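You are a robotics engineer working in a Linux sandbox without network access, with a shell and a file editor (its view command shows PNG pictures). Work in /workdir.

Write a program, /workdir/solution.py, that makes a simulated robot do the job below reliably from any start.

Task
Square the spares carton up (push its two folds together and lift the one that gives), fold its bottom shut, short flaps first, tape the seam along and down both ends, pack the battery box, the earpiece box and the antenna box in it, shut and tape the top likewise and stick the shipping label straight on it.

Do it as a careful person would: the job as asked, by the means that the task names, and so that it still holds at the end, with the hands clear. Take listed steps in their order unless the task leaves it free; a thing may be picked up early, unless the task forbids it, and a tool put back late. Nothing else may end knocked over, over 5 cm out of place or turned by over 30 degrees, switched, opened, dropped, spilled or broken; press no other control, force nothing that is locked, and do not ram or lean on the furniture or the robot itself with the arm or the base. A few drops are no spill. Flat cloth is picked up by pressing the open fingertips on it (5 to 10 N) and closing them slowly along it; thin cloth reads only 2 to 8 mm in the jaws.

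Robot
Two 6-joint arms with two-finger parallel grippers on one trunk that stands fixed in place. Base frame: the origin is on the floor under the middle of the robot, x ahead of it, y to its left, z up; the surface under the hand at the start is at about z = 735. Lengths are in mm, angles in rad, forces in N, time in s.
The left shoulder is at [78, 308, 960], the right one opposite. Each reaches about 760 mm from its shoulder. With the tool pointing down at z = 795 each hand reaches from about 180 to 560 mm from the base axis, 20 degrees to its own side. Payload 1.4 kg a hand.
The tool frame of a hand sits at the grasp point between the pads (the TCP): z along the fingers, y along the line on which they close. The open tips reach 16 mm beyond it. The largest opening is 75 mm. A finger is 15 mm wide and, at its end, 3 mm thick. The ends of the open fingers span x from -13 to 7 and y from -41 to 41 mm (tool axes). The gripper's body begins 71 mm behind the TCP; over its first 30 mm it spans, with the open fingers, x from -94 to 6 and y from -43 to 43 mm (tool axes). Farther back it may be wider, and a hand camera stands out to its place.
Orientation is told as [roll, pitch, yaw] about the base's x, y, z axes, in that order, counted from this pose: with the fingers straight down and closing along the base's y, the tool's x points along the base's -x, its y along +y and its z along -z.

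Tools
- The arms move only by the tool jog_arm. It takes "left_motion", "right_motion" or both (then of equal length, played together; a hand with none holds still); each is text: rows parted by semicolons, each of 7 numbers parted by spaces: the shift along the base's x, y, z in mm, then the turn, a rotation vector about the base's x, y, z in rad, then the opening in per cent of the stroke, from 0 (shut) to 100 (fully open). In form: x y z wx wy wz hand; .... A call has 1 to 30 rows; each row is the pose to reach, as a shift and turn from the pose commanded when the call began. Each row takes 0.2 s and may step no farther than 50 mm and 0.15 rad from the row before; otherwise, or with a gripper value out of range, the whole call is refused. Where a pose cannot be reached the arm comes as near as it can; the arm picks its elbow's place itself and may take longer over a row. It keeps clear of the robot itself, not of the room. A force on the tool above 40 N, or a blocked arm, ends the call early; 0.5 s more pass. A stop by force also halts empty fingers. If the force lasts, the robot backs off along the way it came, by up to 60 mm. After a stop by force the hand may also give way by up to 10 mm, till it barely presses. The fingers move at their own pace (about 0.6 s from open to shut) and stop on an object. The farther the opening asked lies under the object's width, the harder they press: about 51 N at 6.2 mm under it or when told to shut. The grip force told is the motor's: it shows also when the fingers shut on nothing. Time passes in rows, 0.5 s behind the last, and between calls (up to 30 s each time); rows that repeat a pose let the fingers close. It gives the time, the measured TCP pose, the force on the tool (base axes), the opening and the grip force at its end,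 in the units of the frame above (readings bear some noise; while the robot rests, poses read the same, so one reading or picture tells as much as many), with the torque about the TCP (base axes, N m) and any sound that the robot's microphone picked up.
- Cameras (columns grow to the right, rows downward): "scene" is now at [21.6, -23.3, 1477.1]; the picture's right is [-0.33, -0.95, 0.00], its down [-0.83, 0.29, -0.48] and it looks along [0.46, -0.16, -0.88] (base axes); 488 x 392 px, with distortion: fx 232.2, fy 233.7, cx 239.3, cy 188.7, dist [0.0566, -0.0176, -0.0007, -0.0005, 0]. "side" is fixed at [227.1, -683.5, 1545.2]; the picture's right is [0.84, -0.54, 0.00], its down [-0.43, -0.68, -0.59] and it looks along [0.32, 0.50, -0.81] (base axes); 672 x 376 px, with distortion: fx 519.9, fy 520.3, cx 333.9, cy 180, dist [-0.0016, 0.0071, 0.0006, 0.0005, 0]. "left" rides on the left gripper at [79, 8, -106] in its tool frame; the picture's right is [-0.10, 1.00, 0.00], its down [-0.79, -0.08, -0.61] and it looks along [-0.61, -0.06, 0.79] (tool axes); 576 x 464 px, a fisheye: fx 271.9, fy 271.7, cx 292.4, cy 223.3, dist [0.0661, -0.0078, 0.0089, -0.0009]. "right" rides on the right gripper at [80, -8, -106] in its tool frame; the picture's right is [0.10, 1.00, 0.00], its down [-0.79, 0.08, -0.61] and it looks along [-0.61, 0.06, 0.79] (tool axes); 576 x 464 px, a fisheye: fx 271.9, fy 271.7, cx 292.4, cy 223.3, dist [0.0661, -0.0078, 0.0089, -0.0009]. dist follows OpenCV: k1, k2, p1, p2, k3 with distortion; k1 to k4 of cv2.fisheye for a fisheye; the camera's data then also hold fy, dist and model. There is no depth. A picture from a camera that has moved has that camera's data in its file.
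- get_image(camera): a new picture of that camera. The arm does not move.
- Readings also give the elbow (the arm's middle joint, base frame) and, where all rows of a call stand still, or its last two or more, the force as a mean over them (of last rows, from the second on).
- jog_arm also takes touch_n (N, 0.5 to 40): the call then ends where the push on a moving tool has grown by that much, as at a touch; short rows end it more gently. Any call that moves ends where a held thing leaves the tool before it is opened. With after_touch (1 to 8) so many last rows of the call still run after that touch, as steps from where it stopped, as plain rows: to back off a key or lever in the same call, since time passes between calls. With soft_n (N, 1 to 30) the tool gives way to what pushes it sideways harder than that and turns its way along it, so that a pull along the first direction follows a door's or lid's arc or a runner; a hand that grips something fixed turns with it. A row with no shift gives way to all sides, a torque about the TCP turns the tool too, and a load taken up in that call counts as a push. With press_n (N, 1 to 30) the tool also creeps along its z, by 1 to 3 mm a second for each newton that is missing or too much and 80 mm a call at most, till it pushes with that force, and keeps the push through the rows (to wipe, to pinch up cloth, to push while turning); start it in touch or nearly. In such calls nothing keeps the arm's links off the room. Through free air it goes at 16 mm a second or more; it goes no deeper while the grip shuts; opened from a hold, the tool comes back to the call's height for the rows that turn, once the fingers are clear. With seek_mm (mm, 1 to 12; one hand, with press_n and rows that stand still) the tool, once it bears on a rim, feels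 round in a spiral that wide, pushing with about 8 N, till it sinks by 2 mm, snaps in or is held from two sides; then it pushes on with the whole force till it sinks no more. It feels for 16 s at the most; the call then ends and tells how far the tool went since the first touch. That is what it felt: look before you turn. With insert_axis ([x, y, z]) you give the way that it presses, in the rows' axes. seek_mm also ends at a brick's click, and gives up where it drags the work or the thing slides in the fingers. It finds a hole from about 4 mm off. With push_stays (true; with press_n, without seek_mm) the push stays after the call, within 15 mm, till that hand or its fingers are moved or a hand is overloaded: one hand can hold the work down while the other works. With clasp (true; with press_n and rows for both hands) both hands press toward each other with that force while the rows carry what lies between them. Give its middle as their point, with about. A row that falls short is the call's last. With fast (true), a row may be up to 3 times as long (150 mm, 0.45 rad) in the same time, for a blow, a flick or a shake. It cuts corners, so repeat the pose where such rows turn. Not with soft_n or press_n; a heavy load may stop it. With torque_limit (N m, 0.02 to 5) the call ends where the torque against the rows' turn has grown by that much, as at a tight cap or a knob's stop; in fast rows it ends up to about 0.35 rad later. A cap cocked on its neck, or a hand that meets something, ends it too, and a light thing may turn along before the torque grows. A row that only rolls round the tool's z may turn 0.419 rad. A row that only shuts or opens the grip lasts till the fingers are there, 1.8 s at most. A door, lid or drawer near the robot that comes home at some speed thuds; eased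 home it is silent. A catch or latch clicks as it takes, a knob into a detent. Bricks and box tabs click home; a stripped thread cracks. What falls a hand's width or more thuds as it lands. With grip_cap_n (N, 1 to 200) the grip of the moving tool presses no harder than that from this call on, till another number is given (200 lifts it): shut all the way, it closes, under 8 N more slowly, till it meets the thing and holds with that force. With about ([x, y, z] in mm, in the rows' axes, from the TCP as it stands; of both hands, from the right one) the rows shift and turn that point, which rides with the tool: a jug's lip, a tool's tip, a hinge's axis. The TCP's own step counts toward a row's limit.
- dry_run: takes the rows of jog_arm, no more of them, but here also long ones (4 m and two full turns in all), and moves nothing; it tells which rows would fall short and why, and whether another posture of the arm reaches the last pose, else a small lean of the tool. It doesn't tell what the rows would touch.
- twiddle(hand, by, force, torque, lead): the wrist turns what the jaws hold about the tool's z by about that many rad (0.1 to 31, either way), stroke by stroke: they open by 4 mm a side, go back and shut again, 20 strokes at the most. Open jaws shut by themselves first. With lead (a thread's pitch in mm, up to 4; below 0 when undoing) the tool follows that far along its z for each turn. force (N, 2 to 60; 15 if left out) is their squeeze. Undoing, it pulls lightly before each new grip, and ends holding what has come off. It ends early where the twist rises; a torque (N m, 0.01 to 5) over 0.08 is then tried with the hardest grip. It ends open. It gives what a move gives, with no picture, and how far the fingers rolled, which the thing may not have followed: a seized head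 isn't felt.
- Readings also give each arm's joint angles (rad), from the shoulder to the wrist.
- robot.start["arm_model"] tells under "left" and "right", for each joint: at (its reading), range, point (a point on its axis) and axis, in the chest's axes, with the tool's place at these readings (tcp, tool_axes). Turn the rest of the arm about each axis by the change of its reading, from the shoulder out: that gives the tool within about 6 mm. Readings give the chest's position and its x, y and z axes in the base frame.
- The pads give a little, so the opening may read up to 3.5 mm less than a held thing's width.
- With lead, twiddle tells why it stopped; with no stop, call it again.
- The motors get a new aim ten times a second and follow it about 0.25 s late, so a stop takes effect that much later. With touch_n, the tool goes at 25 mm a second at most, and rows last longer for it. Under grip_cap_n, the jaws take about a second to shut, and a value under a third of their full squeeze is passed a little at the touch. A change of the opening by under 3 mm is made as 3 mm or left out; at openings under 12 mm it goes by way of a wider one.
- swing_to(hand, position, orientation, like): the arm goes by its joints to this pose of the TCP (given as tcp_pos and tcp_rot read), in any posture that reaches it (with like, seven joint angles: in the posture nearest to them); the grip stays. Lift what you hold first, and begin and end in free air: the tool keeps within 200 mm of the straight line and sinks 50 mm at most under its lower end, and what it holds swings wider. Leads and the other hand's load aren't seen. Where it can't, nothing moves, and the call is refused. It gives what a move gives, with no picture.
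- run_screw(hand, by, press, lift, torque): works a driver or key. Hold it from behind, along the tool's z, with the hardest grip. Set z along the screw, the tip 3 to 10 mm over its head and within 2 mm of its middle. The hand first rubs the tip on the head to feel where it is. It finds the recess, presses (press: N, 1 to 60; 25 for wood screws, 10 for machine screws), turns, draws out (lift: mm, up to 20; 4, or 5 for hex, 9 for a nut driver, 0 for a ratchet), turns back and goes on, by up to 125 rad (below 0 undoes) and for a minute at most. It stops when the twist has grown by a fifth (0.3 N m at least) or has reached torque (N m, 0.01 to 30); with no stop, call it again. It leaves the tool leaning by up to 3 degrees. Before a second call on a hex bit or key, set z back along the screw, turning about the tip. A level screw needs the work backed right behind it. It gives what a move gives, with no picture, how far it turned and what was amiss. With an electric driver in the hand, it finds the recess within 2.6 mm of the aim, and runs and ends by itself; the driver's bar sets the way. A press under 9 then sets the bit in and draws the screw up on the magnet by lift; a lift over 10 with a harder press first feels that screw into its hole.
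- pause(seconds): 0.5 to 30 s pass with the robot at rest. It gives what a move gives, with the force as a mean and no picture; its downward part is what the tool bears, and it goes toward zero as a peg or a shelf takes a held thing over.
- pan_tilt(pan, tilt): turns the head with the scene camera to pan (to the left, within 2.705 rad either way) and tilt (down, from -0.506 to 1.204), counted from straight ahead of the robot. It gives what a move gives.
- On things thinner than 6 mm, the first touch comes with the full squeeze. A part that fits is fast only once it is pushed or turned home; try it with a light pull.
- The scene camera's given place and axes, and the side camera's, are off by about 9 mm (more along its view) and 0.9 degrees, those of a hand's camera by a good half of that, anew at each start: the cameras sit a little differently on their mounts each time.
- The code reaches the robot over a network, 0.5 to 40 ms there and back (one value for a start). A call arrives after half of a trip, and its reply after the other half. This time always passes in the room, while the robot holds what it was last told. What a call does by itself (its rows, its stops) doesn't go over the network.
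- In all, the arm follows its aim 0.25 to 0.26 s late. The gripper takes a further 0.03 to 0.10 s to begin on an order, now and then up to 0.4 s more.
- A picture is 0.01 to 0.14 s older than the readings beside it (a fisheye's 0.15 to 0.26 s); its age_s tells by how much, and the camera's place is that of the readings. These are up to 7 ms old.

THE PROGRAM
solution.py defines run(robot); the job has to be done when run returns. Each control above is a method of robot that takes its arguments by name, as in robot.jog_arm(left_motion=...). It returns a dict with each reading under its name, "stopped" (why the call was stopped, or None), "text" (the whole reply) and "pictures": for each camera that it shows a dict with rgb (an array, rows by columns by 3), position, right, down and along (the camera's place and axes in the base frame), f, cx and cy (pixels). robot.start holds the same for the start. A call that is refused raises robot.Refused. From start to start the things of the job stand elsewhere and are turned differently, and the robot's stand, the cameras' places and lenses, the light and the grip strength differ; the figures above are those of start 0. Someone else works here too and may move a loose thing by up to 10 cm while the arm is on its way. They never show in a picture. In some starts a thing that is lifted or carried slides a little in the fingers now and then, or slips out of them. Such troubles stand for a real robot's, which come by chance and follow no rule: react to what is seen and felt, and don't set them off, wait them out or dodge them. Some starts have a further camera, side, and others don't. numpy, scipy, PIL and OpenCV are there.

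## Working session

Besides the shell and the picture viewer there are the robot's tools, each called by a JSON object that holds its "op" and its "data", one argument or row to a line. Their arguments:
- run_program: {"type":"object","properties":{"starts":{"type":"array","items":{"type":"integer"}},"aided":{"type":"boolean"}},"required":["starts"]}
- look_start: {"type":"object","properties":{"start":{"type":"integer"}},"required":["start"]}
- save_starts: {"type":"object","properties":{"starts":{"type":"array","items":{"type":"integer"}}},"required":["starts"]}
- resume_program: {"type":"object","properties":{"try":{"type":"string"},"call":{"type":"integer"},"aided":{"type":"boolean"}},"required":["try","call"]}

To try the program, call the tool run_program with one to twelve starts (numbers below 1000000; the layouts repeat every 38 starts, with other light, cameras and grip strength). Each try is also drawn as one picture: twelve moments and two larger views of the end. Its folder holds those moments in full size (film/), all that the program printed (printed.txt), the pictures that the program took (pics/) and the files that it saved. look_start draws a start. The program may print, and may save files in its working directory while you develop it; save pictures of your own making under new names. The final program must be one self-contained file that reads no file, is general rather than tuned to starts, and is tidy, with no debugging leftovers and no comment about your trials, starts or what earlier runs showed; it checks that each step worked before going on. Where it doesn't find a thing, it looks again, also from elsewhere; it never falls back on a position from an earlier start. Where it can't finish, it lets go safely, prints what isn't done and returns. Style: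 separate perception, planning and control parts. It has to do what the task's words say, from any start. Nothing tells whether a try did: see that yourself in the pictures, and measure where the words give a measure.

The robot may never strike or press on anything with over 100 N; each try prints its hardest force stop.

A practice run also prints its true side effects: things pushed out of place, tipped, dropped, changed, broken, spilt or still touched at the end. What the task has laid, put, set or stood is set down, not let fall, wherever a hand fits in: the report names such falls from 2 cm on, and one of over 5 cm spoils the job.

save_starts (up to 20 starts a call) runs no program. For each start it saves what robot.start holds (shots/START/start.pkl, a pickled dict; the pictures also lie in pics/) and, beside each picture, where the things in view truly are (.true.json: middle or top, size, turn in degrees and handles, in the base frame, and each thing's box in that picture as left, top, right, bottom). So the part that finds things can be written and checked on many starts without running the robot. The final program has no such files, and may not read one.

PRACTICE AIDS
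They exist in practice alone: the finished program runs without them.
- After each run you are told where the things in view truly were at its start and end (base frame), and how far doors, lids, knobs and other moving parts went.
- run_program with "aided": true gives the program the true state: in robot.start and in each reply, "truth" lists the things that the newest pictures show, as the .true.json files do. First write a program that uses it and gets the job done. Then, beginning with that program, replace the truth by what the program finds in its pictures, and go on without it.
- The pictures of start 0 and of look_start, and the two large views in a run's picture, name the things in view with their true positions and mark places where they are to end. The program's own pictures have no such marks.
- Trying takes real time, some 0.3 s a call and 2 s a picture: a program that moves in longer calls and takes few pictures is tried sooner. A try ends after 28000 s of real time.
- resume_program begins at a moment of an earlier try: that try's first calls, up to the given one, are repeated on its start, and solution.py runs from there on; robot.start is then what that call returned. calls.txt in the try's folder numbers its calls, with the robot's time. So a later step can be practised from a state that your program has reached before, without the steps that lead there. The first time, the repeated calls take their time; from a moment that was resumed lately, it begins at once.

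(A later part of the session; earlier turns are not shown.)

```bash
cd /workdir/dev; cat ctl.py dbg.py job.py
```

```text
import numpy as np
from kin import *
from cam import View
from plan import *

HANDS = ('left', 'right')
STIFFNESS = vec(80, 80, 80, 10, 10, 10) * 1000.0     # N mm / rad
NONE = np.zeros(3)

class Aim:
    """Where a hand is to be (p, R), its opening, and the force it is to exert there."""
    def __init__(self, p=None, R=None, grip=None, push=None):
        self.p, self.R, self.grip, self.push = p, R, grip, push
    def after(self, last):
        return Aim(*(getattr(last, k) if getattr(self, k) is None else getattr(self, k) for k in ('p', 'R', 'grip', 'push')))

class Body:
    def __init__(self, robot):
        self.robot = robot
        self.state = robot.start
        self.cmd = {h: self.pose(h) for h in HANDS}
        self.aim = {h: Aim(*self.pose(h), min(100.0, self.state[h + '_width'] / 0.749), NONE) for h in HANDS}
        self.load = {h: (0.0, NONE) for h in HANDS}       # weight in N and its middle in tool axes
        self.held = {h: None for h in HANDS}
        self.room = {'table': [Block((700, 0, 700), np.eye(3), (500, 1200, 35))]}
        self.trim = {h: np.zeros(6) for h in HANDS}
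        self.point = {h: NONE for h in HANDS}             # where the push acts, in tool axes

    def pose(self, hand):
        return np.array(self.state[hand + '_tcp_pos'], float), from_rpy(self.state[hand + '_tcp_rot'])
    def width(self, hand): return self.state[hand + '_width']
    def joints(self, hand): return ik(hand, *self.pose(hand))[0]

    def wrench(self, hand):
        """What the hand exerts, from how far its joints are bent off their aim."""
        a = self.joints(hand)
        torque = STIFFNESS * (ik(hand, *self.cmd[hand])[0] - a)
        return np.linalg.solve(jacobian(hand, a).T, torque)

    def force(self, hand):
        a = self.joints(hand)
        weight, middle = self.load[hand]
        J = jacobian(hand, a)
        torque = STIFFNESS * (ik(hand, *self.cmd[hand])[0] - a) - J.T @ np.r_[weight * EZ, np.cross(self.pose(hand)[1] @ middle, weight * EZ)]
        w = vec(1, 1, 1, 6, 6, 6)
        at = J[:3] + np.cross(J[3:].T, self.pose(hand)[1] @ self.point[hand]).T
        return np.linalg.lstsq(at.T * w[:, None], torque * w, rcond=None)[0]

    def look(self, camera):
        return View(self.robot.get_image(camera=camera)['pictures'][camera])

    def command(self, hand, aim):
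        a, margin = ik(hand, aim.p, aim.R)
        if margin < -0.003:
            raise RuntimeError('%s out of reach %s %s %.2f' % (hand, aim.p, np.degrees(a), margin))
        weight, middle = self.load[hand]
        wrench = np.r_[aim.push + weight * EZ, np.cross(aim.R @ middle, weight * EZ) + np.cross(aim.R @ self.point[hand], aim.push)]
        a = a + jacobian(hand, a).T @ wrench / STIFFNESS + self.trim[hand]
        return fk(hand, np.clip(a, LIMIT_LO + vec(0, 0, 0.25, 0, 0, 0) + 0.01, LIMIT_HI - 0.01))

    def play(self, aims, **options):
        """aims: hand -> list of Aim, one for each 0.2 s; long steps are split."""
        n = max(len(r) for r in aims.values())
        rows = {h: [] for h in aims}
        last = {h: self.cmd[h] for h in aims}
        for i in range(n):
            now = {h: r[min(i, len(r) - 1)] for h, r in aims.items()}
            goal = {h: self.command(h, now[h]) for h in aims}
            parts = 1 + int(max(max(np.linalg.norm(goal[h][0] - last[h][0]) / 48,
                                    np.linalg.norm(rotvec(goal[h][1] @ last[h][1].T)) / 0.145) for h in aims))
            for h in aims:
                rows[h] += [(*between(last[h], goal[h], k / parts), now[h]) for k in range(1, parts + 1)]
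            last = goal
        for i in range(0, len(rows[h]), 30):
            args = {}
            for h, r in rows.items():
                p0, R0 = self.cmd[h]
                args[h + '_motion'] = '; '.join('%.2f %.2f %.2f %.4f %.4f %.4f %.1f' % (
                    *(p - p0), *rotvec(R @ R0.T), aim.grip) for p, R, aim in r[i:i + 30])
            self.state = self.robot.jog_arm(**args, **options)
            cut = self.state['stopped'] or any('out of reach' in k for k in self.state)
            for h, r in rows.items():
                p, R, aim = r[i:i + 30][-1]
                self.cmd[h] = self.pose(h) if cut else (p, R)
                self.aim[h] = Aim(*self.pose(h), aim.grip, NONE) if cut else aim
            if cut:
                if not self.state['stopped']: raise RuntimeError('out of reach')
                return False
        return True

    def go(self, left=None, right=None, step=35.0, turn=0.13, ramp=4.0, **options):
        """Straight moves through lists of Aim; the two hands' lists run in step."""
        ways = {h: [w] if isinstance(w, Aim) else list(w) for h, w in zip(HANDS, (left, right)) if w is not None}
        last = {h: self.aim[h] for h in ways}
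        rows = {h: [] for h in ways}
        for i in range(max(len(w) for w in ways.values())):
            goal = {h: w[min(i, len(w) - 1)].after(last[h]) for h, w in ways.items()}
            n = 1 + int(0.999 * max(max(np.linalg.norm(goal[h].p - last[h].p) / step,
                                        np.linalg.norm(rotvec(goal[h].R @ last[h].R.T)) / turn,
                                        np.linalg.norm(goal[h].push - last[h].push) / ramp) for h in ways))
            for h in ways:
                a, b = last[h], goal[h]
                rows[h] += [Aim(*between((a.p, a.R), (b.p, b.R), k / n), b.grip, a.push + (b.push - a.push) * k / n)
                            for k in range(1, n + 1)]
            last = goal
        return self.play(rows, **options)

    def balls(self, hand, grip=None):
        return tool_balls(0.75 * (self.aim[hand].grip if grip is None else grip), self.held[hand])

    def around(self, hand, without=()):
        """All that this arm has to keep clear of."""
        other = HANDS[hand == 'left']
        things = [b for name, blocks in self.room.items() if name not in without for b in blocks]
        at, radii = arm_balls(other, self.joints(other), self.balls(other))
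        return things + [Balls(at, radii + 15)]

    def travel(self, hand, goal, step=45.0, turn=0.14, margin=25.0):
        """Takes a hand through free air to an Aim, round what stands in the way."""
        last = self.aim[hand]
        goal = goal.after(last)
        self.command(hand, goal)
        way = route(hand, ik(hand, last.p, last.R)[0], ik(hand, goal.p, goal.R)[0],
                    self.balls(hand, max(last.grip, goal.grip)), self.around(hand), margin)
        if way is None:
            raise RuntimeError('no free way for the %s arm' % hand)
        fine = np.vstack([np.linspace(a, b, 60) for a, b in zip(way, way[1:])])
        p, R = links(hand, fine)[4:]
        used = np.r_[0, np.cumsum(np.maximum(np.linalg.norm(np.diff(p, axis=0), axis=1) / step,
                                             np.linalg.norm(np.diff(R, axis=0), axis=(1, 2)) / 1.414 / turn))]
        marks = np.linspace(0, used[-1], int(used[-1]) + 2)[1:]
        joints = np.column_stack([np.interp(marks, used, f) for f in fine.T])
        return self.play({hand: [Aim(*fk(hand, a), goal.grip, NONE) for a in joints]})

    def jaws(self, left=None, right=None, **options):
        return self.go(*(None if g is None else Aim(grip=g) for g in (left, right)), **options)
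import pickle,os,sys,json,time,traceback,numpy as np
np.set_printoptions(precision=1,suppress=True,linewidth=200)
_f=None
def log(*a):
    global _f
    if _f is None: _f=open('log.txt','a')
    print(*a,file=_f,flush=True)
class Spy:
    """dev wrapper: logs every call"""
    def __init__(s,robot):
        s._r=robot; s.start=robot.start; s.Refused=robot.Refused; s.n=0; s.truth={}; s.hist=open('hist.pkl','ab'); s.last=robot.start
        s._t(robot.start); s.t0=time.time()
    def _t(s,r):
        for t in r.get('truth') or []: s.truth[t['name']]=t
    def __getattr__(s,name):
        f=getattr(s._r,name)
        def g(**kw):
            s.n+=1
            try: r=f(**kw)
            except s.Refused as e:
                log('#%d %s REFUSED %s'%(s.n,name,e)); raise
            s._t(r)
            if r.get('truth'): s.last=r
            pickle.dump((s.n,name,kw,{k:v for k,v in r.items() if k!='pictures'}),s.hist); s.hist.flush()
            if name!='get_image':
                hs=[h for h in('left','right') if h+'_motion' in kw or kw.get('hand')==h]
                o={k:v for k,v in kw.items() if 'motion' not in k}
                known=('stopped','text','t','truth','pictures','chest position','chest axes','head pan, tilt')
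                ex={k:v for k,v in r.items() if k not in known and not any(k==h+x for h in('left','right') for x in('_tcp_pos','_tcp_rot','_wrist_force','_torque','_width','_grip_force','_joint angles','_elbow','_mean force'," joints allow a turn about the tool's z of"))}
                log('#%d t%.0f'%(s.n,r.get('t',0)),name if name!='jog_arm' else '',o or '',*['%s %s F%s w%.1f'%(h[0].upper(),np.array(r[h+'_tcp_pos']).round().astype(int),np.array(r[h+'_wrist_force']).round().astype(int),r[h+'_width']) for h in hs if h+'_tcp_pos' in r],'STOP '+str(r['stopped']) if r.get('stopped') else '',ex or '')
            else: log('#%d pic %s'%(s.n,kw['camera']))
            return r
        return g
    def carton(s,tag=''):
        T=s.truth
        log(tag,'CARTON',{k.replace('spares carton','').replace(' flap','').strip():(t.get('now') if 'now' in t else (t.get('centre',t.get('top')),t.get('yaw'),t.get('tilt'))) for k,t in T.items() if 'carton' in k})
    def brief(s,tag=''):
        T=s.truth; g=lambda k:T.get('spares carton '+k,{}).get('now','?')
        c=T.get('spares carton',{})
        log('   ',tag,'carton',c.get('centre'),c.get('yaw'),c.get('tilt'),'wall',g('left wall'),g('right wall'),'bot LRFB',[g(k+' bottom flap') for k in('left','right','front','back')],'top',[g(k+' top flap') for k in('left','right','front','back')])
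def keep(B,extra=None):
    """remember the controller state after this call, for resume"""
    pickle.dump((B.robot.n,np.array(B.state['left_tcp_pos']+B.state['right_tcp_pos']),B.state['t'],{k:v for k,v in B.__dict__.items() if k not in('robot','state')},B.robot.truth,extra),open('keep.pkl','ab'))
def restore(B,run,call):
    import glob
    f=open(glob.glob('/workdir/runs/'+run+'*')[0]+'/keep.pkl','rb'); got=None
    while True:
        try: k=pickle.load(f)
        except EOFError: break
        if k[0]<=call: got=k
    B.__dict__.update(got[3]); B.robot.truth={**got[4],**B.robot.truth}; B.robot.n=call
    if 'left_tcp_pos' in B.state: log('restore err',np.abs(got[1]-np.array(B.state['left_tcp_pos']+B.state['right_tcp_pos'])).max())
    return got[5]
def watch(B):
    old=B.play
    def play(*a,**k):
        r=old(*a,**k); d=B.__dict__.pop('play'); keep(B); B.play=d; return r
    B.play=play
from dbg import *
from ctl import *
TABLE=735.0
def tip(p,R,**k): return Aim(p-16*R[:,2],R,**k)
def tip_of(B,h):
    p,R=B.pose(h); return p+16*R[:,2]
def truth_carton(robot):
    """centre and axes (u,v,w) from the live truth"""
    T={t['name']:t for t in robot.last.get('truth') or []}
    g=lambda k:vec(*T['spares carton'+k]['centre']) if 'spares carton'+k in T else None
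    W=[T[k] for k in T if k.endswith('wall')]
    if not W: return None
    v=-unit(T['spares carton left wall']['axis'] if 'spares carton left wall' in T else W[0]['axis'])
    t=np.radians(W[0]['now'] if 'back' not in W[0]['name'] else 180-W[0]['now']); d=86.75*vec(np.cos(t),np.sin(t))
    P=[(g(k),q) for k,q in(('',-d),(' back wall',d),(' left wall',(-121.75,0)),(' right wall',(121.75,0))) if g(k) is not None]
    if len(P)<2: return None
    X=np.array([p for p,_ in P]); Q=np.array([(q[0],0,q[1]) for _,q in P])
    R=Rot.align_vectors(np.r_[X-X.mean(0),[200*v]],np.r_[Q-Q.mean(0),[200*EY]])[0].as_matrix()
    return X.mean(0)-R@Q.mean(0),R
def say(robot,tag):
    k=truth_carton(robot); T=robot.truth; g=lambda k:T.get('spares carton '+k,{}).get('now','?')
    s='?' if k is None else 'o %s yaw %.0f tip %.0f roll %.0f'%(k[0].round().astype(int),np.degrees(np.arctan2(k[1][1,0],k[1][0,0])),np.degrees(np.arctan2(-k[1][2,1],k[1][2,2])),np.degrees(k[1][2,0]))
    log('   ',tag,s,'w',g('left wall'),'bot',*[g(k+' bottom flap') for k in('left','right','front','back')],'top',*[g(k+' top flap') for k in('left','right','front','back')])
def clasp_tool(n,m,beta,roll):
    z=np.cos(np.radians(beta))*n+np.sin(np.radians(beta))*m
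    return z
d=np.radians
def truth_room(B,robot):
    for t in robot.truth.values():
        if 'carton' not in t['name'] and 'size' in t and 'centre' in t:
            B.room[t['name']]=[Block(t['centre'],rz(d(t.get('yaw',0))),vec(*t['size'])/2)]
    k=truth_carton(robot)
    if k is not None: B.room['carton']=[Block(k[0],k[1],(124,133,89))]
def tell(R):
    z=R[:,2]; t=np.degrees(np.arccos(-z[2])); h=np.degrees(np.arctan2(z[1],z[0]))
    Q=(rz(d(h))@ry(-d(t))@DOWN).T@R
    return '(t%.0f h%.0f r%.0f)'%(t,h,np.degrees(np.arctan2(Q[1,0],Q[0,0])))
class Stand:
    """a standing carton: middle of its rim, yaw"""
    def __init__(s,x,y,rim,yaw):
        s.o=vec(x,y,rim); s.R=rz(yaw); s.a,s.b=s.R[:,0],s.R[:,1]
        s.sides={'s-':(-s.a,121.75,87),'s+':(s.a,121.75,87),'l-':(-s.b,86.75,122),'l+':(s.b,86.75,122)}
    def at(s,side,inward,up,along=0):
        n,h,_=s.sides[side]; return s.o+n*(h-inward)+up*EZ+along*np.cross(EZ,n)
    def wall(s,side):
        n,h,w=s.sides[side]; H=(s.o[2]-TABLE)/2
        return Block(s.o+n*h-H*EZ,np.column_stack([n,np.cross(EZ,n),EZ]),(2,w,H))
    def flap(s,side,angle=0):
        n,h,w=s.sides[side]; t=np.cross(EZ,n); Q=rot(t,-d(angle))@np.column_stack([n,t,EZ])
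        return Block(s.o+n*h+Q[:,2]*43,Q,(2,w,43))
    def walls(s): return [s.wall(k) for k in s.sides]
def truth_stand(robot):
    c,R=truth_carton(robot); yaw=np.arctan2(R[1,0],R[0,0])
    if np.cos(yaw+0.6)<0: yaw+=np.pi
    return Stand(c[0],c[1],c[2]+49,yaw)
def att(t,h,r): return rz(d(h))@ry(-d(t))@DOWN@rz(d(r))
def pinch_plan(B,hand,S,side,angles,obstacles,alongs=(-45,-20,0,20,45)):
    n,h,w=S.sides[side]; t=np.cross(EZ,n); P=[];Rs=[];par=[]
    for s in alongs:
        for lean in range(-60,61,10):
            for roll in(1,-1):
                z=-np.cos(d(lean))*EZ+np.sin(d(lean))*t; R0=frame(z,roll*np.cross(n,z))
                Q=[rot(t,-d(f)) for f in angles]
                p=[S.at(side,0,0,s)+q@EZ*68 for q in Q]; R=[q@R0 for q in Q]
                P.append([p[0]+45*Q[0][:,2]]+p); Rs.append([R[0]]+R); par.append((s,lean,roll))
    P,Rs=np.array(P),np.array(Rs)
    sc=np.min([ease(hand,P[:,:2],Rs[:,:2],tool_balls(45),obstacles),ease(hand,P[:,1:],Rs[:,1:],tool_balls(4),obstacles),
               ease(hand,P[:,1:2],Rs[:,1:2],HAND_BALLS,[S.flap(side,angles[0])])+0.3],0)
    i=sc.argmax(); log('pinch',hand,side,par[i],'%.2f'%sc[i],tell(Rs[i,1]))
    return [Aim(p,R) for p,R in zip(P[i],Rs[i])]
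def pinch(B,hand,way,press=3):
    B.travel(hand,Aim(way[0].p,way[0].R,60))
    B.go(**{hand:way[1]},step=15)
    B.go(**{hand:[Aim(grip=g) for g in(30,10,0,0,0)]})
    if way[2:]: B.go(**{hand:[Aim(a.p,a.R,push=-press*EZ) for a in way[2:]]},turn=0.06)
def unpinch(B,hand):
    B.go(**{hand:[Aim(grip=g,push=NONE) for g in(15,30,45,60)]})
    B.go(**{hand:Aim(B.aim[hand].p-45*B.aim[hand].R[:,2]+15*EZ)},step=15)
def push_flap(robot,B,hand,side,way,others,S=None,verbose=True):
    if S is None: B.look('scene'); S=truth_stand(robot)
    T=np.array([S.at(side,*w) for w in way])
    R,sc=best_attitude(hand,T,tool_balls(0),B.around(hand,['carton'])+others); log('push',hand,side,tell(R),'%.2f'%sc)
    B.travel(hand,tip(T[0],R,grip=0))
    for w,t in zip(way[1:],T[1:]):
        B.go(**{hand:tip(t,R)},step=12)
        if verbose: B.look('scene'); say(robot,w); log(B.force(hand))
    return R
TIPPING=((0,-20,0,0,0),(10,-12,.1,0,.5),(25,-8,.35,2,.5),(40,-6,.6,5,.7),(55,-5,.85,8,1),(65,-4,1,8,1),(65,-3,1,0,0),(73,-2,1,0,0),(81,-1,1,0,-.3),(89,-1,1,0,-.5))
def tipping_plan(B,c,yaw0,goal,yaw1,far=133,hands=HANDS):
    """c: middle of the lying carton's walls; far: from there to its far end"""
    p0=vec(c[0],c[1],TABLE)+rz(yaw0)@EY*far; p1=vec(goal[0],goal[1],TABLE)-rz(yaw1)@EY*89
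    par=[(s,t,roll) for s in(-60,-40,-20,0,20,40) for t in range(-60,61,10) for roll in(1,-1)]
    P=[];Rs=[]
    for s,t,roll in par:
        z=np.cos(d(t))*EY-np.sin(d(t))*EX; R0=frame(z,roll*np.cross(EZ,z))
        def pose(a,f,k,dz,ft):
            C=rz(yaw0+(yaw1-yaw0)*k)@rx(-d(a))
            return p0+(p1-p0)*k+dz*EZ+C@(vec(s,-48-far,176)+rx(d(f))@vec(0,-66,0)),C@rx(d(ft))@R0
        p,R=pose(0,0,0,0,-20); out=[(p-rz(yaw0)@vec(0,50,0)+8*EZ,R),(p,R)]+[pose(a,f,k,dz,f) for a,f,k,dz,_ in TIPPING]
        out.append((out[-1][0]+55*EZ,out[-1][1]))
        P.append([o[0] for o in out]); Rs.append([o[1] for o in out])
    P,Rs=np.array(P),np.array(Rs); body=[Block(c,rz(yaw0),(124,133,89))]
    best=(-9,)
    for hand in hands:
        sc=np.minimum(ease(hand,P,Rs,tool_balls(10),[b for k,v in B.room.items() if k!='carton' for b in v]),ease(hand,P[:,1:2],Rs[:,1:2],HAND_BALLS,body)+0.3)
        i=sc.argmax(); log('tipping',hand,par[i],'%.2f'%sc[i])
        if sc[i]>best[0]: best=sc[i],hand,P[i],Rs[i]
    return best[1:]
def tip_up(robot,B,hand,P,R):
    go=lambda w,**k:B.go(**{hand:w},**k)
    B.travel(hand,Aim(P[0],R[0],70)); go(Aim(P[1]),step=15)
    go([Aim(grip=25)]*3+[Aim(P[1]+(P[2]-P[1])*k,R[2],g) for k,g in((.25,18),(.5,12),(.75,6),(1,0),(1,0),(1,0))])
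    B.look('scene'); say(robot,'pinched')
    for i in range(3,len(P)-1):
        go(Aim(P[i],R[i],push=TIPPING[i-2][4]*EZ),step=12,turn=0.05)
        B.look('scene'); say(robot,TIPPING[i-2][0])
    go([Aim(grip=g,push=NONE) for g in(8,16,24,32,40)]); go(Aim(P[-1]),step=15)
    B.look('scene'); say(robot,'stood')
def fold_plan(B,hand,S,side,way,share,obstacles,alongs=(0,),tilts0=(20,35,50,60,70),tilts1=(10,20,30,40,50,60),lean=None):
    """way: (inward, up); the tilt goes from a first to a last value as share tells"""
    n=S.sides[side][0]
    g=np.array([(a,t0,t1,h,r) for a in alongs for t0 in tilts0 for t1 in tilts1 if t1<=t0 for h in range(-120,121,15) for r in(-90,-60,-30,0,30,60,90)],float)
    tilt=d(g[:,1:2]+(g[:,2:3]-g[:,1:2])*np.array(share))
    R=turns(2,d(g[:,3:4]))@turns(1,-tilt)@DOWN@turns(2,d(g[:,4:5]))
    T=np.array([S.at(side,*w) for w in way])+g[:,0,None,None]*np.cross(EZ,n)
    P=T-16*R[...,2]
    sc=ease(hand,P,R,tool_balls(0),obstacles)
    if lean is not None: sc=np.minimum(sc,lean(R[...,2]@n/-R[...,2,2]))
    i=sc.argmax(); log('fold',hand,side,g[i],'%.2f'%sc[i])
    return [Aim(p,r,0,NONE) for p,r in zip(P[i],R[i])]
def walk(robot,B,hand,way,tags,every=1):
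    for i,(a,t) in enumerate(zip(way,tags)):
        B.go(**{hand:a},step=12,turn=0.08)
        if i%every==every-1 or i==len(way)-1: B.look('scene'); say(robot,t); log(B.force(hand))
def see(robot,B,angles={}):
    B.look('scene'); S=truth_stand(robot); B.room['carton']=S.walls()+[S.flap(k,angles.get(k,0)) for k in S.sides]; return S
def crease_plan(B,hand,S,side,obstacles,angles=(0,0,12,25,38,50,60,75,92,110,128,145,160)):
    """the shut fingers lie across the flap's edge from inside and bear it down, then go on with their tips"""
    n=S.sides[side][0]; t=np.cross(EZ,n); h0=np.degrees(np.arctan2(n[1],n[0]))
    g=np.array([(s,t0,t1,h,h1,r) for s in(-20,0,20) for t0 in(58,62,66) for t1 in(20,25,30) for h in range(-20,21,10) for h1 in(0,.5,1) for r in(0,)],float)
    s,t0,t1,h,h1,r=g.T[:,:,None]; f=d(np.array(angles,float)); k=np.clip((np.array(angles)-56)/50,0,1)
    R=turns(2,d(h0+h*(1+(h1-1)*k)))@turns(1,-d(t0+(t1-t0)*k))@DOWN@turns(2,d(r*(1-k)))
    along=np.cos(f)[:,None]*EZ-np.sin(f)[:,None]*n; out=np.sin(f)[:,None]*EZ+np.cos(f)[:,None]*n
    z=R[...,2]; over=np.maximum((z*out).sum(-1),0)[...,None]
    T=S.at(side,0,0)+s[...,None]*t+(85-24*np.sqrt(1-over**2))*along+(24*over+6)*out+24*(z[:,:1]@t)[...,None]*t
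    T[:,0]+=25*EZ
    P=T-16*z
    sc=ease(hand,P,R,tool_balls(0),obstacles)
    i=sc.argmax(); log('crease',hand,side,g[i],'%.2f'%sc[i],tell(R[i,0]),tell(R[i,-1]))
    return [Aim(p,q,0,-EZ*np.interp(a,(0,25,60,90),(7,6,4.5,3))*(j>0)) for j,(p,q,a) in enumerate(zip(P[i],R[i],angles))],angles
def grip_long(B,S,s=-70,tilt=55):
    """left hand pinches the far long flap near the near-left end"""
    R=S.R@att(tilt,0,0); p=S.at('l+',0,66)+s*S.a
    return [Aim(p+45*EZ,R),Aim(p,R)]
def move_stand(B,hand,S,S2,push=0):
    a=B.aim[hand]; Q=S2.R@S.R.T
    B.go(**{hand:Aim(S2.o+Q@(a.p-S.o),Q@a.R,push=push*EZ)},step=10,turn=0.04)
def short_flap(robot,B,S,side,down,hold=8,verbose=False,skip=False):
    W,tags=crease_plan(B,'right',S,side,B.around('right',['carton'])+[b for k in S.sides if k!=side for b in(S.flap(k,115*(k in down)),S.wall(k))])
    B.travel('right',W[0])
    if skip: W=W[:1]+[Aim(W[7].p+25*EZ,W[7].R,0,NONE)]*6+W[7:]
    if verbose: walk(robot,B,'right',W[1:],tags[1:],2)
    else: B.go(right=W[1:],step=8,turn=0.06)
    robot.pause(seconds=hold)
    B.go(right=[Aim(w.p,w.R,push=NONE) for w in W[-2:6:-1]]+[Aim(W[0].p,W[0].R)],step=25)

def long_plan(B,S,side,obstacles,angles=(0,0,10,20,32,45,57,70,82,92)):
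    """the left hand's shut fingers lie aslant across the long flap's edge and bear it down"""
    n=S.sides[side][0]; t=S.a; sign=np.sign(n@S.b); h0=np.degrees(np.arctan2(t[1],t[0]))
    g=np.array([(s,t0,t1,h,h1) for s in(-85,-65,-45,-25) for t0 in(66,70,74,78) for t1 in(30,40,50) for h in(30,40,50,60) for h1 in(0,.5,1)],float)
    g=g[np.tan(d(g[:,1]))*np.sin(d(g[:,3]))>np.tan(d(58))]
    s,t0,t1,h,h1=g.T[:,:,None]; f=d(np.array(angles,float)); k=np.clip((np.array(angles)-50)/40,0,1)
    R=turns(2,d(h0+sign*h*(1+(h1-1)*k)))@turns(1,-d(t0+(t1-t0)*k))@DOWN
    along=np.cos(f)[:,None]*EZ-np.sin(f)[:,None]*n; out=np.sin(f)[:,None]*EZ+np.cos(f)[:,None]*n
    z=R[...,2]; over=np.maximum((z*out).sum(-1)/np.sqrt(1-(z@t)**2),0)[...,None]
    T=S.at(side,0,4)+s[...,None]*t+(85-22*np.sqrt(1-over**2))*along+(22*over+6)*out+22*((z[:,:1]@t)/np.sqrt(1-(z[:,:1]@t)**2))[...,None]*t
    T[:,0]+=25*EZ
    P=T-16*z
    sc=ease('left',P,R,tool_balls(0),obstacles)
    i=sc.argmax(); log('long',side,g[i],'%.2f'%sc[i],tell(R[i,0]),tell(R[i,-1]))
    return [Aim(p,q,0,(-EZ*np.interp(a,(0,25,60,90),(10,11,8,6))-n*np.interp(a,(0,10,20,45),(0,3,3,0)))*(j>0)) for j,(p,q,a) in enumerate(zip(P[i],R[i],angles))],angles
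def hold_both(S,s=-70,tilt=55,push=12):
    R=S.R@att(tilt,0,0); p=S.o+s*S.a+10*EZ
    return [tip(p+70*EZ,R,grip=100,push=NONE),tip(p+35*EZ,R,grip=100,push=-3*EZ),tip(p,R,grip=100,push=-push*EZ)]
```

```bash
cd /workdir/dev; cat tape.py roll.py pack.py top.py label.py s10.py fake.py vu.py lay.py; cat ../solution.py
```

```text
from job import *
ROLLER=vec(140,-49.5,0); GRIP_AT=vec(-54,-17,-4); GUN_MIDDLE=vec(33,-5,0)
GUN_BALLS=np.array([(31,7.5,0,58),(140,-49.5,15,14),(140,-49.5,-15,14),(120,-35,15,18),(120,-35,-15,18),(92,-25,0,30),(-90,-17,0,18),(-115,-17,0,18),(-140,-17,0,18)],float)
def grasp_axes(tilt,roll): return att(tilt,0,roll)
def hold_gun(B,GR):
    loc=lambda p:(p-GRIP_AT)@GR
    B.load['right']=(5.4,loc(GUN_MIDDLE)); B.point['right']=loc(ROLLER); B.held['right']=np.c_[loc(GUN_BALLS[:,:3]),GUN_BALLS[:,3]]
def drop_gun(B):
    B.load['right']=(0.0,NONE); B.point['right']=NONE; B.held['right']=None
def gun_axes(heading,phi):
    s,c=np.sin(d(phi)),np.cos(d(phi))
    return rz(heading)@np.column_stack([(s,0,-c),(c,0,s),(0,-1,0)])
def gun_aim(S,GR,s,z,phi,push=None,n=0):
    G=S.R@gun_axes(0,phi)
    return Aim(S.o+s*S.a+n*S.b+z*EZ+G@(GRIP_AT-ROLLER),G@GR,0,push)
def gun_now(B,S,GR):
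    p,R=B.pose('right'); G=S.R.T@R@GR.T
    return (S.R.T@(p-S.o)+G@(ROLLER-GRIP_AT)).round(),round(np.degrees(np.arctan2(G[0,0],-G[2,0])))
def gun_true(robot,S):
    if 'handles' not in robot.truth['red tape gun']: return '?'
    T=robot.truth['red tape gun']; c=S.R.T@(vec(*T['centre'])-S.o); h=S.R.T@(vec(*T['handles'][0])-S.o)-c
    phi=np.arctan2(-h[0],h[2])-np.arctan2(17,93); s,k=np.sin(phi),np.cos(phi)
    return (c+140*vec(s,0,-k)-49.5*vec(k,0,s)+vec(0,-h[1]*140/93,0)).round(),round(np.degrees(phi)),'n',int(c[1]),int(h[1])
def take_gun(B,c,yaw,GR):
    G=rz(yaw); p=c+G@GRIP_AT; R=G@GR
    B.travel('right',Aim(p+70*EZ,R,60)); B.go(right=Aim(p),step=15); B.go(right=[Aim(grip=g) for g in(40,30,0,0,0)])
    hold_gun(B,GR); B.go(right=Aim(p+30*EZ),step=10)
def put_gun(B,c,yaw,GR):
    G=rz(yaw); p=c+G@GRIP_AT; R=G@GR
    B.go(right=Aim(p+30*EZ,R),step=25,turn=0.1); B.go(right=Aim(p),step=10); drop_gun(B); B.go(right=[Aim()]+[Aim(grip=g) for g in(30,45,60)]); B.go(right=Aim(p+70*EZ),step=25)
def gun_aim2(S,GR,s,z,phi,push=None,n=0,tau=0,psi=0):
    G=S.R@rz(d(psi))@rx(d(tau))@gun_axes(0,phi)
    return Aim(S.o+s*S.a+n*S.b+z*EZ+G@(GRIP_AT-ROLLER),G@GR,0,push)
def gun_pose(robot,S):
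    """true roller place and (phi, tau, psi) in carton axes"""
    from scipy.optimize import least_squares
    T=robot.truth['red tape gun']
    if 'handles' not in T: return '?'
    c=S.R.T@(vec(*T['centre'])-S.o); h=S.R.T@(vec(*T['handles'][0])-vec(*T['centre'])); y0=np.degrees(np.arctan2(S.a[1],S.a[0]))
    Gof=lambda x:rz(d(x[2]))@rx(d(x[1]))@gun_axes(0,x[0])
    def res(x):
        G=Gof(x); return np.r_[(G@vec(-93,-17,0)-h)/.4,(90-abs(x[1])-T['tilt'])/.3,((np.degrees(np.arctan2(G[1,0],G[0,0]))+y0-T['yaw']+180)%360-180)/.3]
    x=min((least_squares(res,(35,t,0)) for t in(-3,3)),key=lambda r:r.cost).x
    return (c+Gof(x)@ROLLER).round().astype(int).tolist(),x.round().astype(int).tolist()
from tape import *
SG={'left':1,'right':-1}
CLASP=vec(0,-66,72.5)      # from the middle of the 177 x 185 end of the carton that stands on its flaps
def roll_frames(S,goal,yaw1):
    """(clasped point, carton axes, roll, downward push)"""
    yaw0=np.arctan2(S.a[1],S.a[0]); b=rz(yaw1)@EY
    p0=vec(*S.o[:2],0)-66*S.b; p1=vec(*goal,0)-78*b
    def height(a): return TABLE+max(-(rx(-d(a))@(vec(0,y,z)-CLASP))[2] for y in(-88.5,88.5) for z in(-92.5,92.5))
    out=[]
    for a,k,fw,up,f in((0,0,0,0,0),(12,0,0,0,0),(25,0,0,0,0),(40,.2,0,3,0),(56,.6,0,14,0),(56,1,-40,10,0),(57,1,-35,0,0),(66,1,-5,0,0),(78,1,5,0,.5),(90,1,0,0,1.5),
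                       (90,1,0,0,4),(100,1,27,0,4),(110,1,54,0,4),(120,1,80,0,3),(135,1,112,0,1),(150,1,132,0,0),(165,1,142,0,0),(180,1,144,0,.5)):
        out.append((p0+(p1-p0)*k+fw*b+EZ*(height(a)+up),rz(yaw0+(yaw1-yaw0)*k)@rx(-d(a)),a,f))
    return out
CORNERS=np.array([(x,y,z) for x in(-94,-44,6) for y in(-43,43) for z in(-71,-101)]+[(99,0,-106),(79,-25,-100),(79,25,-100)],float)
def clasp_plan(frames,hand,obstacles):
    sign=SG[hand]; n0=sign*EX
    R0=np.array([rot(n0,d(c))@frame(n0*nz-EZ*np.sqrt(1-nz*nz),np.cross(EZ,n0))@rz(d(r)) for c in range(-90,91,6) for nz in(.48,.53,.58,.63) for r in(-20,-10,0,10,20,160,170,180,190,200)])
    n=np.swapaxes(R0,1,2)@n0; R0=R0[(abs(n[:,1])>.77)|(R0[:,2,2]<-.75)]
    R=np.stack([frame(EZ,C[:,0])@R0 for _,C,_,_ in frames])
    P=np.array([p-sign*126*C[:,0] for p,C,_,_ in frames])[:,None]-13*R[...,2]
    lim=np.array([Block(p-C@CLASP,C,(123.5,88.5,92.5)).gap(P[i,:,None]+CORNERS@np.swapaxes(R[i],1,2)).min(-1)/15 for i,(p,C,_,_) in enumerate(frames)])
    best=glide(hand,P,R,tool_balls(0),[Block(o.middle-12*EZ,o.R,o.half) for o in obstacles],lim)
    log('clasp',hand,'%.2f'%best[0],*[tell(r) for r in best[2][::4]])
    return best
def roll_over(robot,B,S,goal,yaw1,f=10):
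    F=roll_frames(S,goal,yaw1); things=[b for k,v in B.room.items() if k!='carton' and 'box' not in k for b in v]
    B.room['carton']=[Block(S.o-92*EZ,S.R,(124,89,95))]
    W={h:clasp_plan(F,h,things)[1:] for h in HANDS}
    for h in HANDS:
        P,R=W[h]; B.point[h]=13*EZ; B.travel(h,Aim(P[0]-SG[h]*25*S.a,R[0],0))
    step=lambda i,f=f:{h:Aim(W[h][0][i],W[h][1][i],0,SG[h]*f*F[i][1][:,0]-F[i][3]*EZ) for h in HANDS}
    B.go(**step(0,0),step=8); B.go(**step(0),ramp=2.5); ok=True
    for i in range(1,len(F)):
        B.go(**step(i),step=12,turn=0.05); B.look('scene'); say(robot,F[i][2]); g=[F[0][1].T@B.force(h)*0+rz(yaw1).T@B.force(h) for h in HANDS]; log((F[i][0]-F[i][1]@CLASP+F[i][1]@EZ*43).round(),*g)
        if min(abs(x[0]) for x in g)<2.5 and not os.environ.get('FAKE'): ok=False; break
    B.go(**step(i,0),ramp=4); B.go(**{h:Aim(W[h][0][i]-SG[h]*30*F[i][1][:,0]+20*EZ) for h in HANDS},step=15); B.look('scene'); say(robot,'end')
    for h in HANDS: B.point[h]=NONE
    return ok
from roll import *
def slide(robot,B,c0,yaw0,c1,yaw1,z,spots,obstacles,press=5):
    """both hands' fingertips bear on the thing and take it along"""
    k=np.linspace(0,1,5); W={}
    R0=attitudes(range(0,41,8),range(0,360,15),range(0,360,45))
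    for h in HANDS:
        T=np.array([vec(*(c0+(c1-c0)*s),z)+rz(yaw0+(yaw1-yaw0)*s)@vec(*spots[h],0) for s in k]); T=np.vstack([T[0]+35*EZ,T,T[-1]+35*EZ])
        R=np.broadcast_to(R0,(7,)+R0.shape); sc,P,R=glide(h,T[:,None]-16*R[...,2],R,tool_balls(0),obstacles); log('slide',h,'%.2f'%sc,tell(R[0]),tell(R[-1])); W[h]=P,R
        B.point[h]=16*EZ; B.travel(h,Aim(P[0],R[0],0)); obstacles=obstacles+[sweep(h,T,R[3],tool_balls(0))]
    st=lambda ii,f:{h:[Aim(W[h][0][i]+4*EZ,W[h][1][i],0,-f*EZ) for i in ii] for h in HANDS}
    B.go(**st([1],0),step=12); B.go(**st([1],press),ramp=2.5); B.go(**st(range(2,6),press),step=10,turn=0.05); B.go(**st([5,6],0),step=15)
    for h in HANDS: B.point[h]=NONE
SIZE={'battery box':(90,52,28),'earpiece box':(70,50,32),'antenna box':(120,34,26)}
def take_box(robot,B,name,hand='left',tilt=33,off=15):
    t=robot.truth[name]; c=vec(*t['centre'][:2],TABLE); best=(-9,)
    for flip in(0,180):
        R=att(tilt,t['yaw']+flip,0); a=rz(d(t['yaw']+flip))@EX; T=c+(off+6)*a+11*EZ
        P=np.array([T+70*EZ,T])-16*R[:,2]; sc=ease(hand,P[None],np.array([[R,R]]),tool_balls(70),[o for k,v in B.room.items() if k not in(name,'table') for o in v])[0]
        if sc>best[0]: best=sc,P,R,c+SIZE[name][2]/2*EZ,rz(d(t['yaw']+flip))
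    sc,P,R,c,Q=best; log('take',name,'%.2f'%sc,tell(R))
    B.travel(hand,Aim(P[0],R,100)); B.go(**{hand:Aim(P[1])},step=12); B.go(**{hand:[Aim(grip=0)]*8},grip_cap_n=12); B.room.pop(name)
    L,Wd,H=SIZE[name]; B.held[hand]=np.array([(*((c+Q@vec(x,0,0)-P[1])@R),max(Wd,H)/2+3) for x in(-L/2+15,0,L/2-15)])
    B.go(**{hand:Aim(P[0])},step=15); log(B.width(hand),B.state[hand+'_grip_force'],B.force(hand))
def put_in(robot,B,name,n,tilt=33):
    B.look('scene'); S=truth_stand(robot) if not os.environ.get('FAKE') else Stand(420,-115,836,d(-60)); B.room['carton']=[Block(S.o-8*EZ,S.R,(124,89,94))]
    at=lambda s,n,z,**k:tip(vec(*S.o[:2],z)+s*S.a+n*S.b,S.R@att(np.interp(z,(800,965),(tilt,48)),0,0),**k)
    B.travel('left',at(55,0,965)); B.go(left=[at(55,0,880),at(55,0,800),at(40,n,795)],step=15); B.look('left'); B.go(left=[at(40,n,760),at(40,n,753,push=-1.5*EZ)],step=8); log(B.force('left'))
    g=(SIZE[name][1]+9)/.75; B.go(left=[Aim(grip=g)]*4+[Aim(push=NONE)],grip_cap_n=200); B.held['left']=None
    B.go(left=[at(40,n,800),at(55,0,805)],step=12); return S,at
def where(robot,B,S):
    B.look('scene'); say(robot,'')
    if os.environ.get('FAKE'): return
    S=truth_stand(robot); log(*[(k[:3],(S.R.T@(vec(*robot.truth[k]['centre'])-vec(*S.o[:2],743))).round().tolist(),round((robot.truth[k]['yaw']-np.degrees(np.arctan2(S.a[1],S.a[0]))+90)%180-90)) for k in SIZE])
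from pack import *
FAKE=os.environ.get('FAKE')
def sees(robot,B,A,guess):
    B.look('scene'); S=truth_stand(robot) if not FAKE else guess; B.room['carton']=S.walls()+[S.flap(k,A.get(k,0)) for k in S.sides]; return S
def long_flaps(robot,B,S,A):
    for side,o in(('l+','l-'),('l-','l+')):
        H=(S.o[2]-TABLE-10)/2; lid=Block(S.o-(H+10)*EZ,S.R,(124,89,H))
        W,tags=long_plan(B,S,side,B.around('left',['carton'])+([S.flap(o,0)] if side=='l+' else [])+[lid])
        if side=='l-':
            for w,t in zip(W,tags): w.push=w.push-EZ*np.interp(t,(45,60),(0,8))
        B.travel('left',W[0]); walk(robot,B,'left',W[1:],tags[1:],2)
        robot.pause(seconds=4)
        n=S.sides[side][0]; a=B.aim['left']
        B.go(left=[Aim(push=NONE),Aim(a.p+45*EZ+5*n),Aim(a.p+95*EZ+15*n,W[-3].R)],step=25)
        A[side]=54; S=sees(robot,B,A,S); say(robot,'free')
    return S
def tape_run(robot,B,S,GR,hold2,verbose=True):
    def at(*w,**k):
        B.go(right=gun_aim(S,GR,*w,**k),step=8,turn=0.05)
        if verbose and not FAKE: B.look('scene'); log('   ',w,gun_now(B,S,GR),gun_true(robot,S),S.R.T@B.force('right'),B.state.get('heard')); say(robot,'')
    P=lambda s,z:s*S.a+z*EZ
    B.travel('right',gun_aim(S,GR,175,-48,12)); at(160,-48,14)
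    at(139,-48,14,push=P(-7,0)); at(139,-25,14,push=P(-7,0)); at(139,0,18,push=P(-7,0)); at(125,12,18,push=P(-6,.5))
    at(105,26,28,push=P(-2.5,-4)); at(90,24,32,push=P(-2,-7)); at(50,24,35,push=P(-2,-7))
    B.go(left=Aim(B.aim['left'].p-20*S.a,push=NONE)); B.go(left=Aim(B.aim['left'].p+25*EZ-60*S.a+30*S.b))
    s,R=hold2; T=S.o+s*S.a+66*S.b+10*EZ
    B.travel('left',tip(T+60*EZ+90*S.b-40*S.a,R,grip=0))
    at(-30,24,38,push=P(-1.5,-8)); at(-85,24,42,push=P(-1.5,-8))
    B.go(left=[tip(T+40*EZ+30*S.b,R),tip(T,R),tip(T,R,push=-18*EZ)],step=25)
    at(-115,24,40,push=P(-1,-7)); at(-135,22,41,push=P(-1,-5)); at(-150,15,42,push=P(0,-3)); at(-155,-8,43,push=P(0,-2)); at(-155,-12,43,push=P(6,-2)); at(-155,-50,44,push=P(6.5,-1.5))
    for phi in(40,37,34,31,28):
        at(-155,-50,phi,push=P(6.5,-1.5))
        if 'snap' in str(B.state.get('heard')): break
    at(-155,-50,phi,push=NONE); at(-180,-40,35,push=NONE); at(-180,50,35,push=NONE)
    B.go(left=Aim(push=NONE)); B.go(left=Aim(B.aim['left'].p+30*EZ+40*S.b))
from top import *
def lab(robot,B,S,tag,cam='side'):
    B.look(cam)
    if FAKE: return
    t=robot.truth['shipping label']; log('>',tag,(S.R.T@(vec(*t['centre'])-S.o)).round(),t['yaw'],t['tilt'],np.array(t['foot_top_z'])-S.o[2],(S.R.T@B.force('left')).round(1),B.force('right').round(1),'w%.1f'%B.width('left'),B.state.get('heard',''))
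from tape import *
ST=[(175,-48,12),(139,-48,14),(139,0,18),(125,12,18),(105,26,28),(50,24,35),(-30,24,38),(-85,24,42),(-135,22,41),(-155,-8,43),(-155,-50,44),(-155,-50,33),(-180,50,35)]
table=Block((700,0,700),np.eye(3),(500,1200,35))
def evaluate(S,gt=18):
    GR=grasp_axes(gt,180); loc=lambda p:(p-GRIP_AT)@GR
    tool=tool_balls(22,np.c_[loc(GUN_BALLS[:,:3]),GUN_BALLS[:,3]])
    A=[gun_aim(S,GR,*w) for w in ST]; P=np.array([a.p for a in A]); R=np.array([a.R for a in A])
    a,m=solve('right',P,R); r=m.min()/.4
    if r<0: return r,0,0,''
    r=min(r,clearance('right',a,tool,[]).min()/30)
    at,rad=arm_balls('right',a,tool)
    out=[];tx=''
    for idx,c,w in((range(0,6),[(s,0,S.R@att(t,h,0)) for s in(-75,-60) for t in(50,55,62,70) for h in(-15,0,15)],75),(range(7,13),[(s,n,att(t,h,0)) for s in(-45,-20,10,40) for n in(66,) for t in(60,70,78) for h in range(-120,-30,10)],0)):
        T=np.array([S.o+s*S.a+n*S.b+4*EZ for s,n,_ in c]); Q=np.array([q for _,_,q in c]); al,ml=solve('left',T-16*Q[...,2],Q)
        bl,rl=arm_balls('left',al,tool_balls(w)); rl=rl+np.r_[[45]*9,[25]*2,[8]*(len(rl)-11)]
        G=Balls(at[list(idx)].reshape(-1,3),np.tile(rad,len(idx)))
        lid=Block(S.o-60*EZ,S.R,(124,89,60))
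        hb,hr=arm_balls('left',al,HAND_BALLS)
        sc=np.min([ml/.4,(G.gap(bl)-rl).min(-1)/30+.5,clearance('left',al,tool_balls(w),[table])/30,(lid.gap(hb)-hr).min(-1)/20+.5],0); i=sc.argmax(); out.append(sc[i]); tx+=' %d%s'%(c[i][0],tell(c[i][2]))
    return r,*out,tx
if __name__=='__main__':
  for rim in(920,836):
    for yaw in(-30,-38,-46,-54,-62):
        print(rim,yaw,end=': ')
        best=(-9,)
        for x in(410,440,470,500):
            for y in(-80,-120,-160,-200):
                e=evaluate(Stand(x,y,rim,d(yaw))); print('%4.1f'%min(e[:3]),end='')
                if min(e[:3])>best[0]: best=(min(e[:3]),x,y,np.round(e[:3],1),e[3])
            print(' |',end='')
        print(*best[1:])
"""offline dry test: python3 dev/fake.py START | python3 dev/fake.py TRYDIR CALL(in its hist)"""
import sys,os,pickle,runpy,copy
sys.path.insert(0,'/workdir/dev')
from kin import *
class Fake:
    fake=1
    class Refused(Exception): pass
    def __init__(s,start):
        s.start=start; s.st={k:v for k,v in start.items() if k not in('pictures','arm_model')}; s.st['stopped']=None
    def jog_arm(s,**kw):
        s.st=dict(s.st)
        for h in('left','right'):
            if h+'_motion' not in kw: continue
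            rows=np.array([[float(x) for x in r.split()] for r in kw[h+'_motion'].split(';')])
            prev=np.zeros(7)
            for r in rows:
                assert np.linalg.norm(r[:3]-prev[:3])<=50.01 and (Rot.from_rotvec(r[3:6])*Rot.from_rotvec(prev[3:6]).inv()).magnitude()<=0.1501,'step'
                prev=r
            p=np.array(s.st[h+'_tcp_pos'])+r[:3]; R=Rot.from_rotvec(r[3:6]).as_matrix()@from_rpy(s.st[h+'_tcp_rot'])
            s.st[h+'_tcp_pos']=list(p); s.st[h+'_tcp_rot']=list(to_rpy(R)); s.st[h+'_width']=r[6]*.749
            s.st[h+'_joint angles']=readings_of(h,ik(h,p,R)[0])
        s.st['t']+=0.2*len(rows)+0.5
        return s.st
    def get_image(s,camera): return {'pictures':{camera:s.start['pictures'][camera]}}
    def pause(s,**kw): return s.st
    def pan_tilt(s,**kw): return s.st
if __name__=='__main__':
    if len(sys.argv)==2: 
        import json,glob
        st=pickle.load(open(f'/workdir/shots/{sys.argv[1]}/start.pkl','rb'))
        st['truth']=[t for f in glob.glob(f'/workdir/shots/{sys.argv[1]}/pics/*.true.json') for t in json.load(open(f))['things']]
    else:
        from vu import hist
        import glob
        d=glob.glob('/workdir/runs/'+sys.argv[1]+'*')[0]
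        st=pickle.load(open('/workdir/shots/%d/start.pkl'%(int(d.split('start')[1])%38),'rb'))
        for n,name,kw,r in hist(d):
            if n<=int(sys.argv[2]): st.update(r)
    st.setdefault('truth',[]).insert(0,{'name':'red tape gun','centre':[464,-516,764],'yaw':10,'tilt':0})
    os.makedirs('/tmp/fk',exist_ok=True); os.chdir('/tmp/fk')
    for f in('log.txt','hist.pkl'):
        if os.path.exists(f): os.remove(f)
    os.environ['FAKE']='1'
    runpy.run_path('/workdir/solution.py')['run'](Fake(st)); print('fake ok')
import sys,glob,json,cv2,pickle,os
sys.path.insert(0,'/workdir/dev')
from cam import *; from mont import mont
np.set_printoptions(precision=1,suppress=True,linewidth=200)
def load(f):
    j=json.load(open(f[:-3]+'json')); j['rgb']=cv2.imread(f)[...,::-1].copy(); return View(j)
def last(): return sorted(glob.glob('/workdir/runs/*'),key=lambda s:int(s.split('/')[-1].split('_')[0]))[-1]
def hist(d):
    f=open(d+'/hist.pkl','rb'); H=[]
    while True:
        try: H.append(pickle.load(f))
        except EOFError: return H
def ortho(V,c,z,size,res=0.5,yaw=0,grid=20):
    """image up = +x, left=+y"""
    a=np.arange(size[0]/2,-size[0]/2,-res); b=np.arange(size[1]/2,-size[1]/2,-res)
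    A,Bm=np.meshgrid(a,b,indexing='ij')
    P=np.stack([A,Bm,0*A],-1)@rz(yaw).T+vec(c[0],c[1],z)
    im=V.sample(P)[...,::-1].copy()
    if grid:
        for g in range(-1000,1000,grid):
            r=int(round((size[0]/2-g)/res)); cc=int(round((size[1]/2-g)/res))
            if 0<=r<im.shape[0]:
                im[r,::4]=(255,255,0); cv2.putText(im,str(g),(0,r),0,0.35,(255,0,0),1)
            if 0<=cc<im.shape[1]:
                im[::4,cc]=(255,255,0); cv2.putText(im,str(g),(cc,im.shape[0]-4),0,0.35,(255,0,0),1)
    return im
import json,glob,numpy as np
def layout(i):
    T={}
    for f in glob.glob(f'/workdir/shots/{i}/pics/*.true.json'):
        for t in json.load(open(f))['things']: T[t['name']]=t
    return T
if __name__=='__main__':
  for i in range(38):
    T=layout(i); g=lambda k:('%4d %4d %4d'%(*T[k]['centre'][:2],T[k].get('yaw',0)) if k in T else '      ?       ')
    print('%2d'%i,'|'.join(g(k) for k in('spares carton','label feeder','red tape gun','battery box','earpiece box','antenna box')))
import sys,os
sys.path.insert(0,'/workdir/dev')
from label import *
def run(robot):
    robot=Spy(robot); B=Body(robot); restore(B,'074',580); watch(B)
    S=Stand(485,-151,836,d(-44)); N=44
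    at=lambda s,z,t,**k:tip(S.o+s*S.a+N*S.b+z*EZ,S.R@att(t,0,90),**k)
    B.go(left=Aim(B.aim['left'].p+40*EZ)); B.go(left=at(-30,110,72),step=25,turn=0.08); lab(robot,B,S,'over')
    for w in((-30,65,72),(-33,50,72),(-37,35,70),(-40,22,66),(-40,12,62)):
        B.go(left=at(*w),step=5); lab(robot,B,S,w)
    B.look('scene')
    T=np.array([S.o+s*S.a+N*S.b+z*EZ for s,z in((35,50),(35,4))])
    R,sc=best_attitude('right',T,tool_balls(0),B.around('right',['carton','shipping label']),attitudes(range(0,61,10),range(0,360,15),(0,))); log(tell(R),sc)
    B.travel('right',tip(T[0],R,grip=0)); B.go(right=[tip(T[1]+4*EZ,R),tip(T[1],R,push=-8*EZ)],step=8); lab(robot,B,S,'pressed')
    B.go(left=[at(-40,16,62,grip=14)]*4); lab(robot,B,S,'open')
    for s in(-50,-62,-80,-120): B.go(left=at(s,16+(-40-s)*.25,62),step=4); lab(robot,B,S,s)
    B.travel('left',Aim(vec(330,330,950),att(20,0,0)))
    B.go(right=tip(T[0],R,push=NONE)); lab(robot,B,S,'free');  B.travel('right',Aim(vec(330,-480,950),att(20,0,0))); B.look('scene'); lab(robot,B,S,'free')
```

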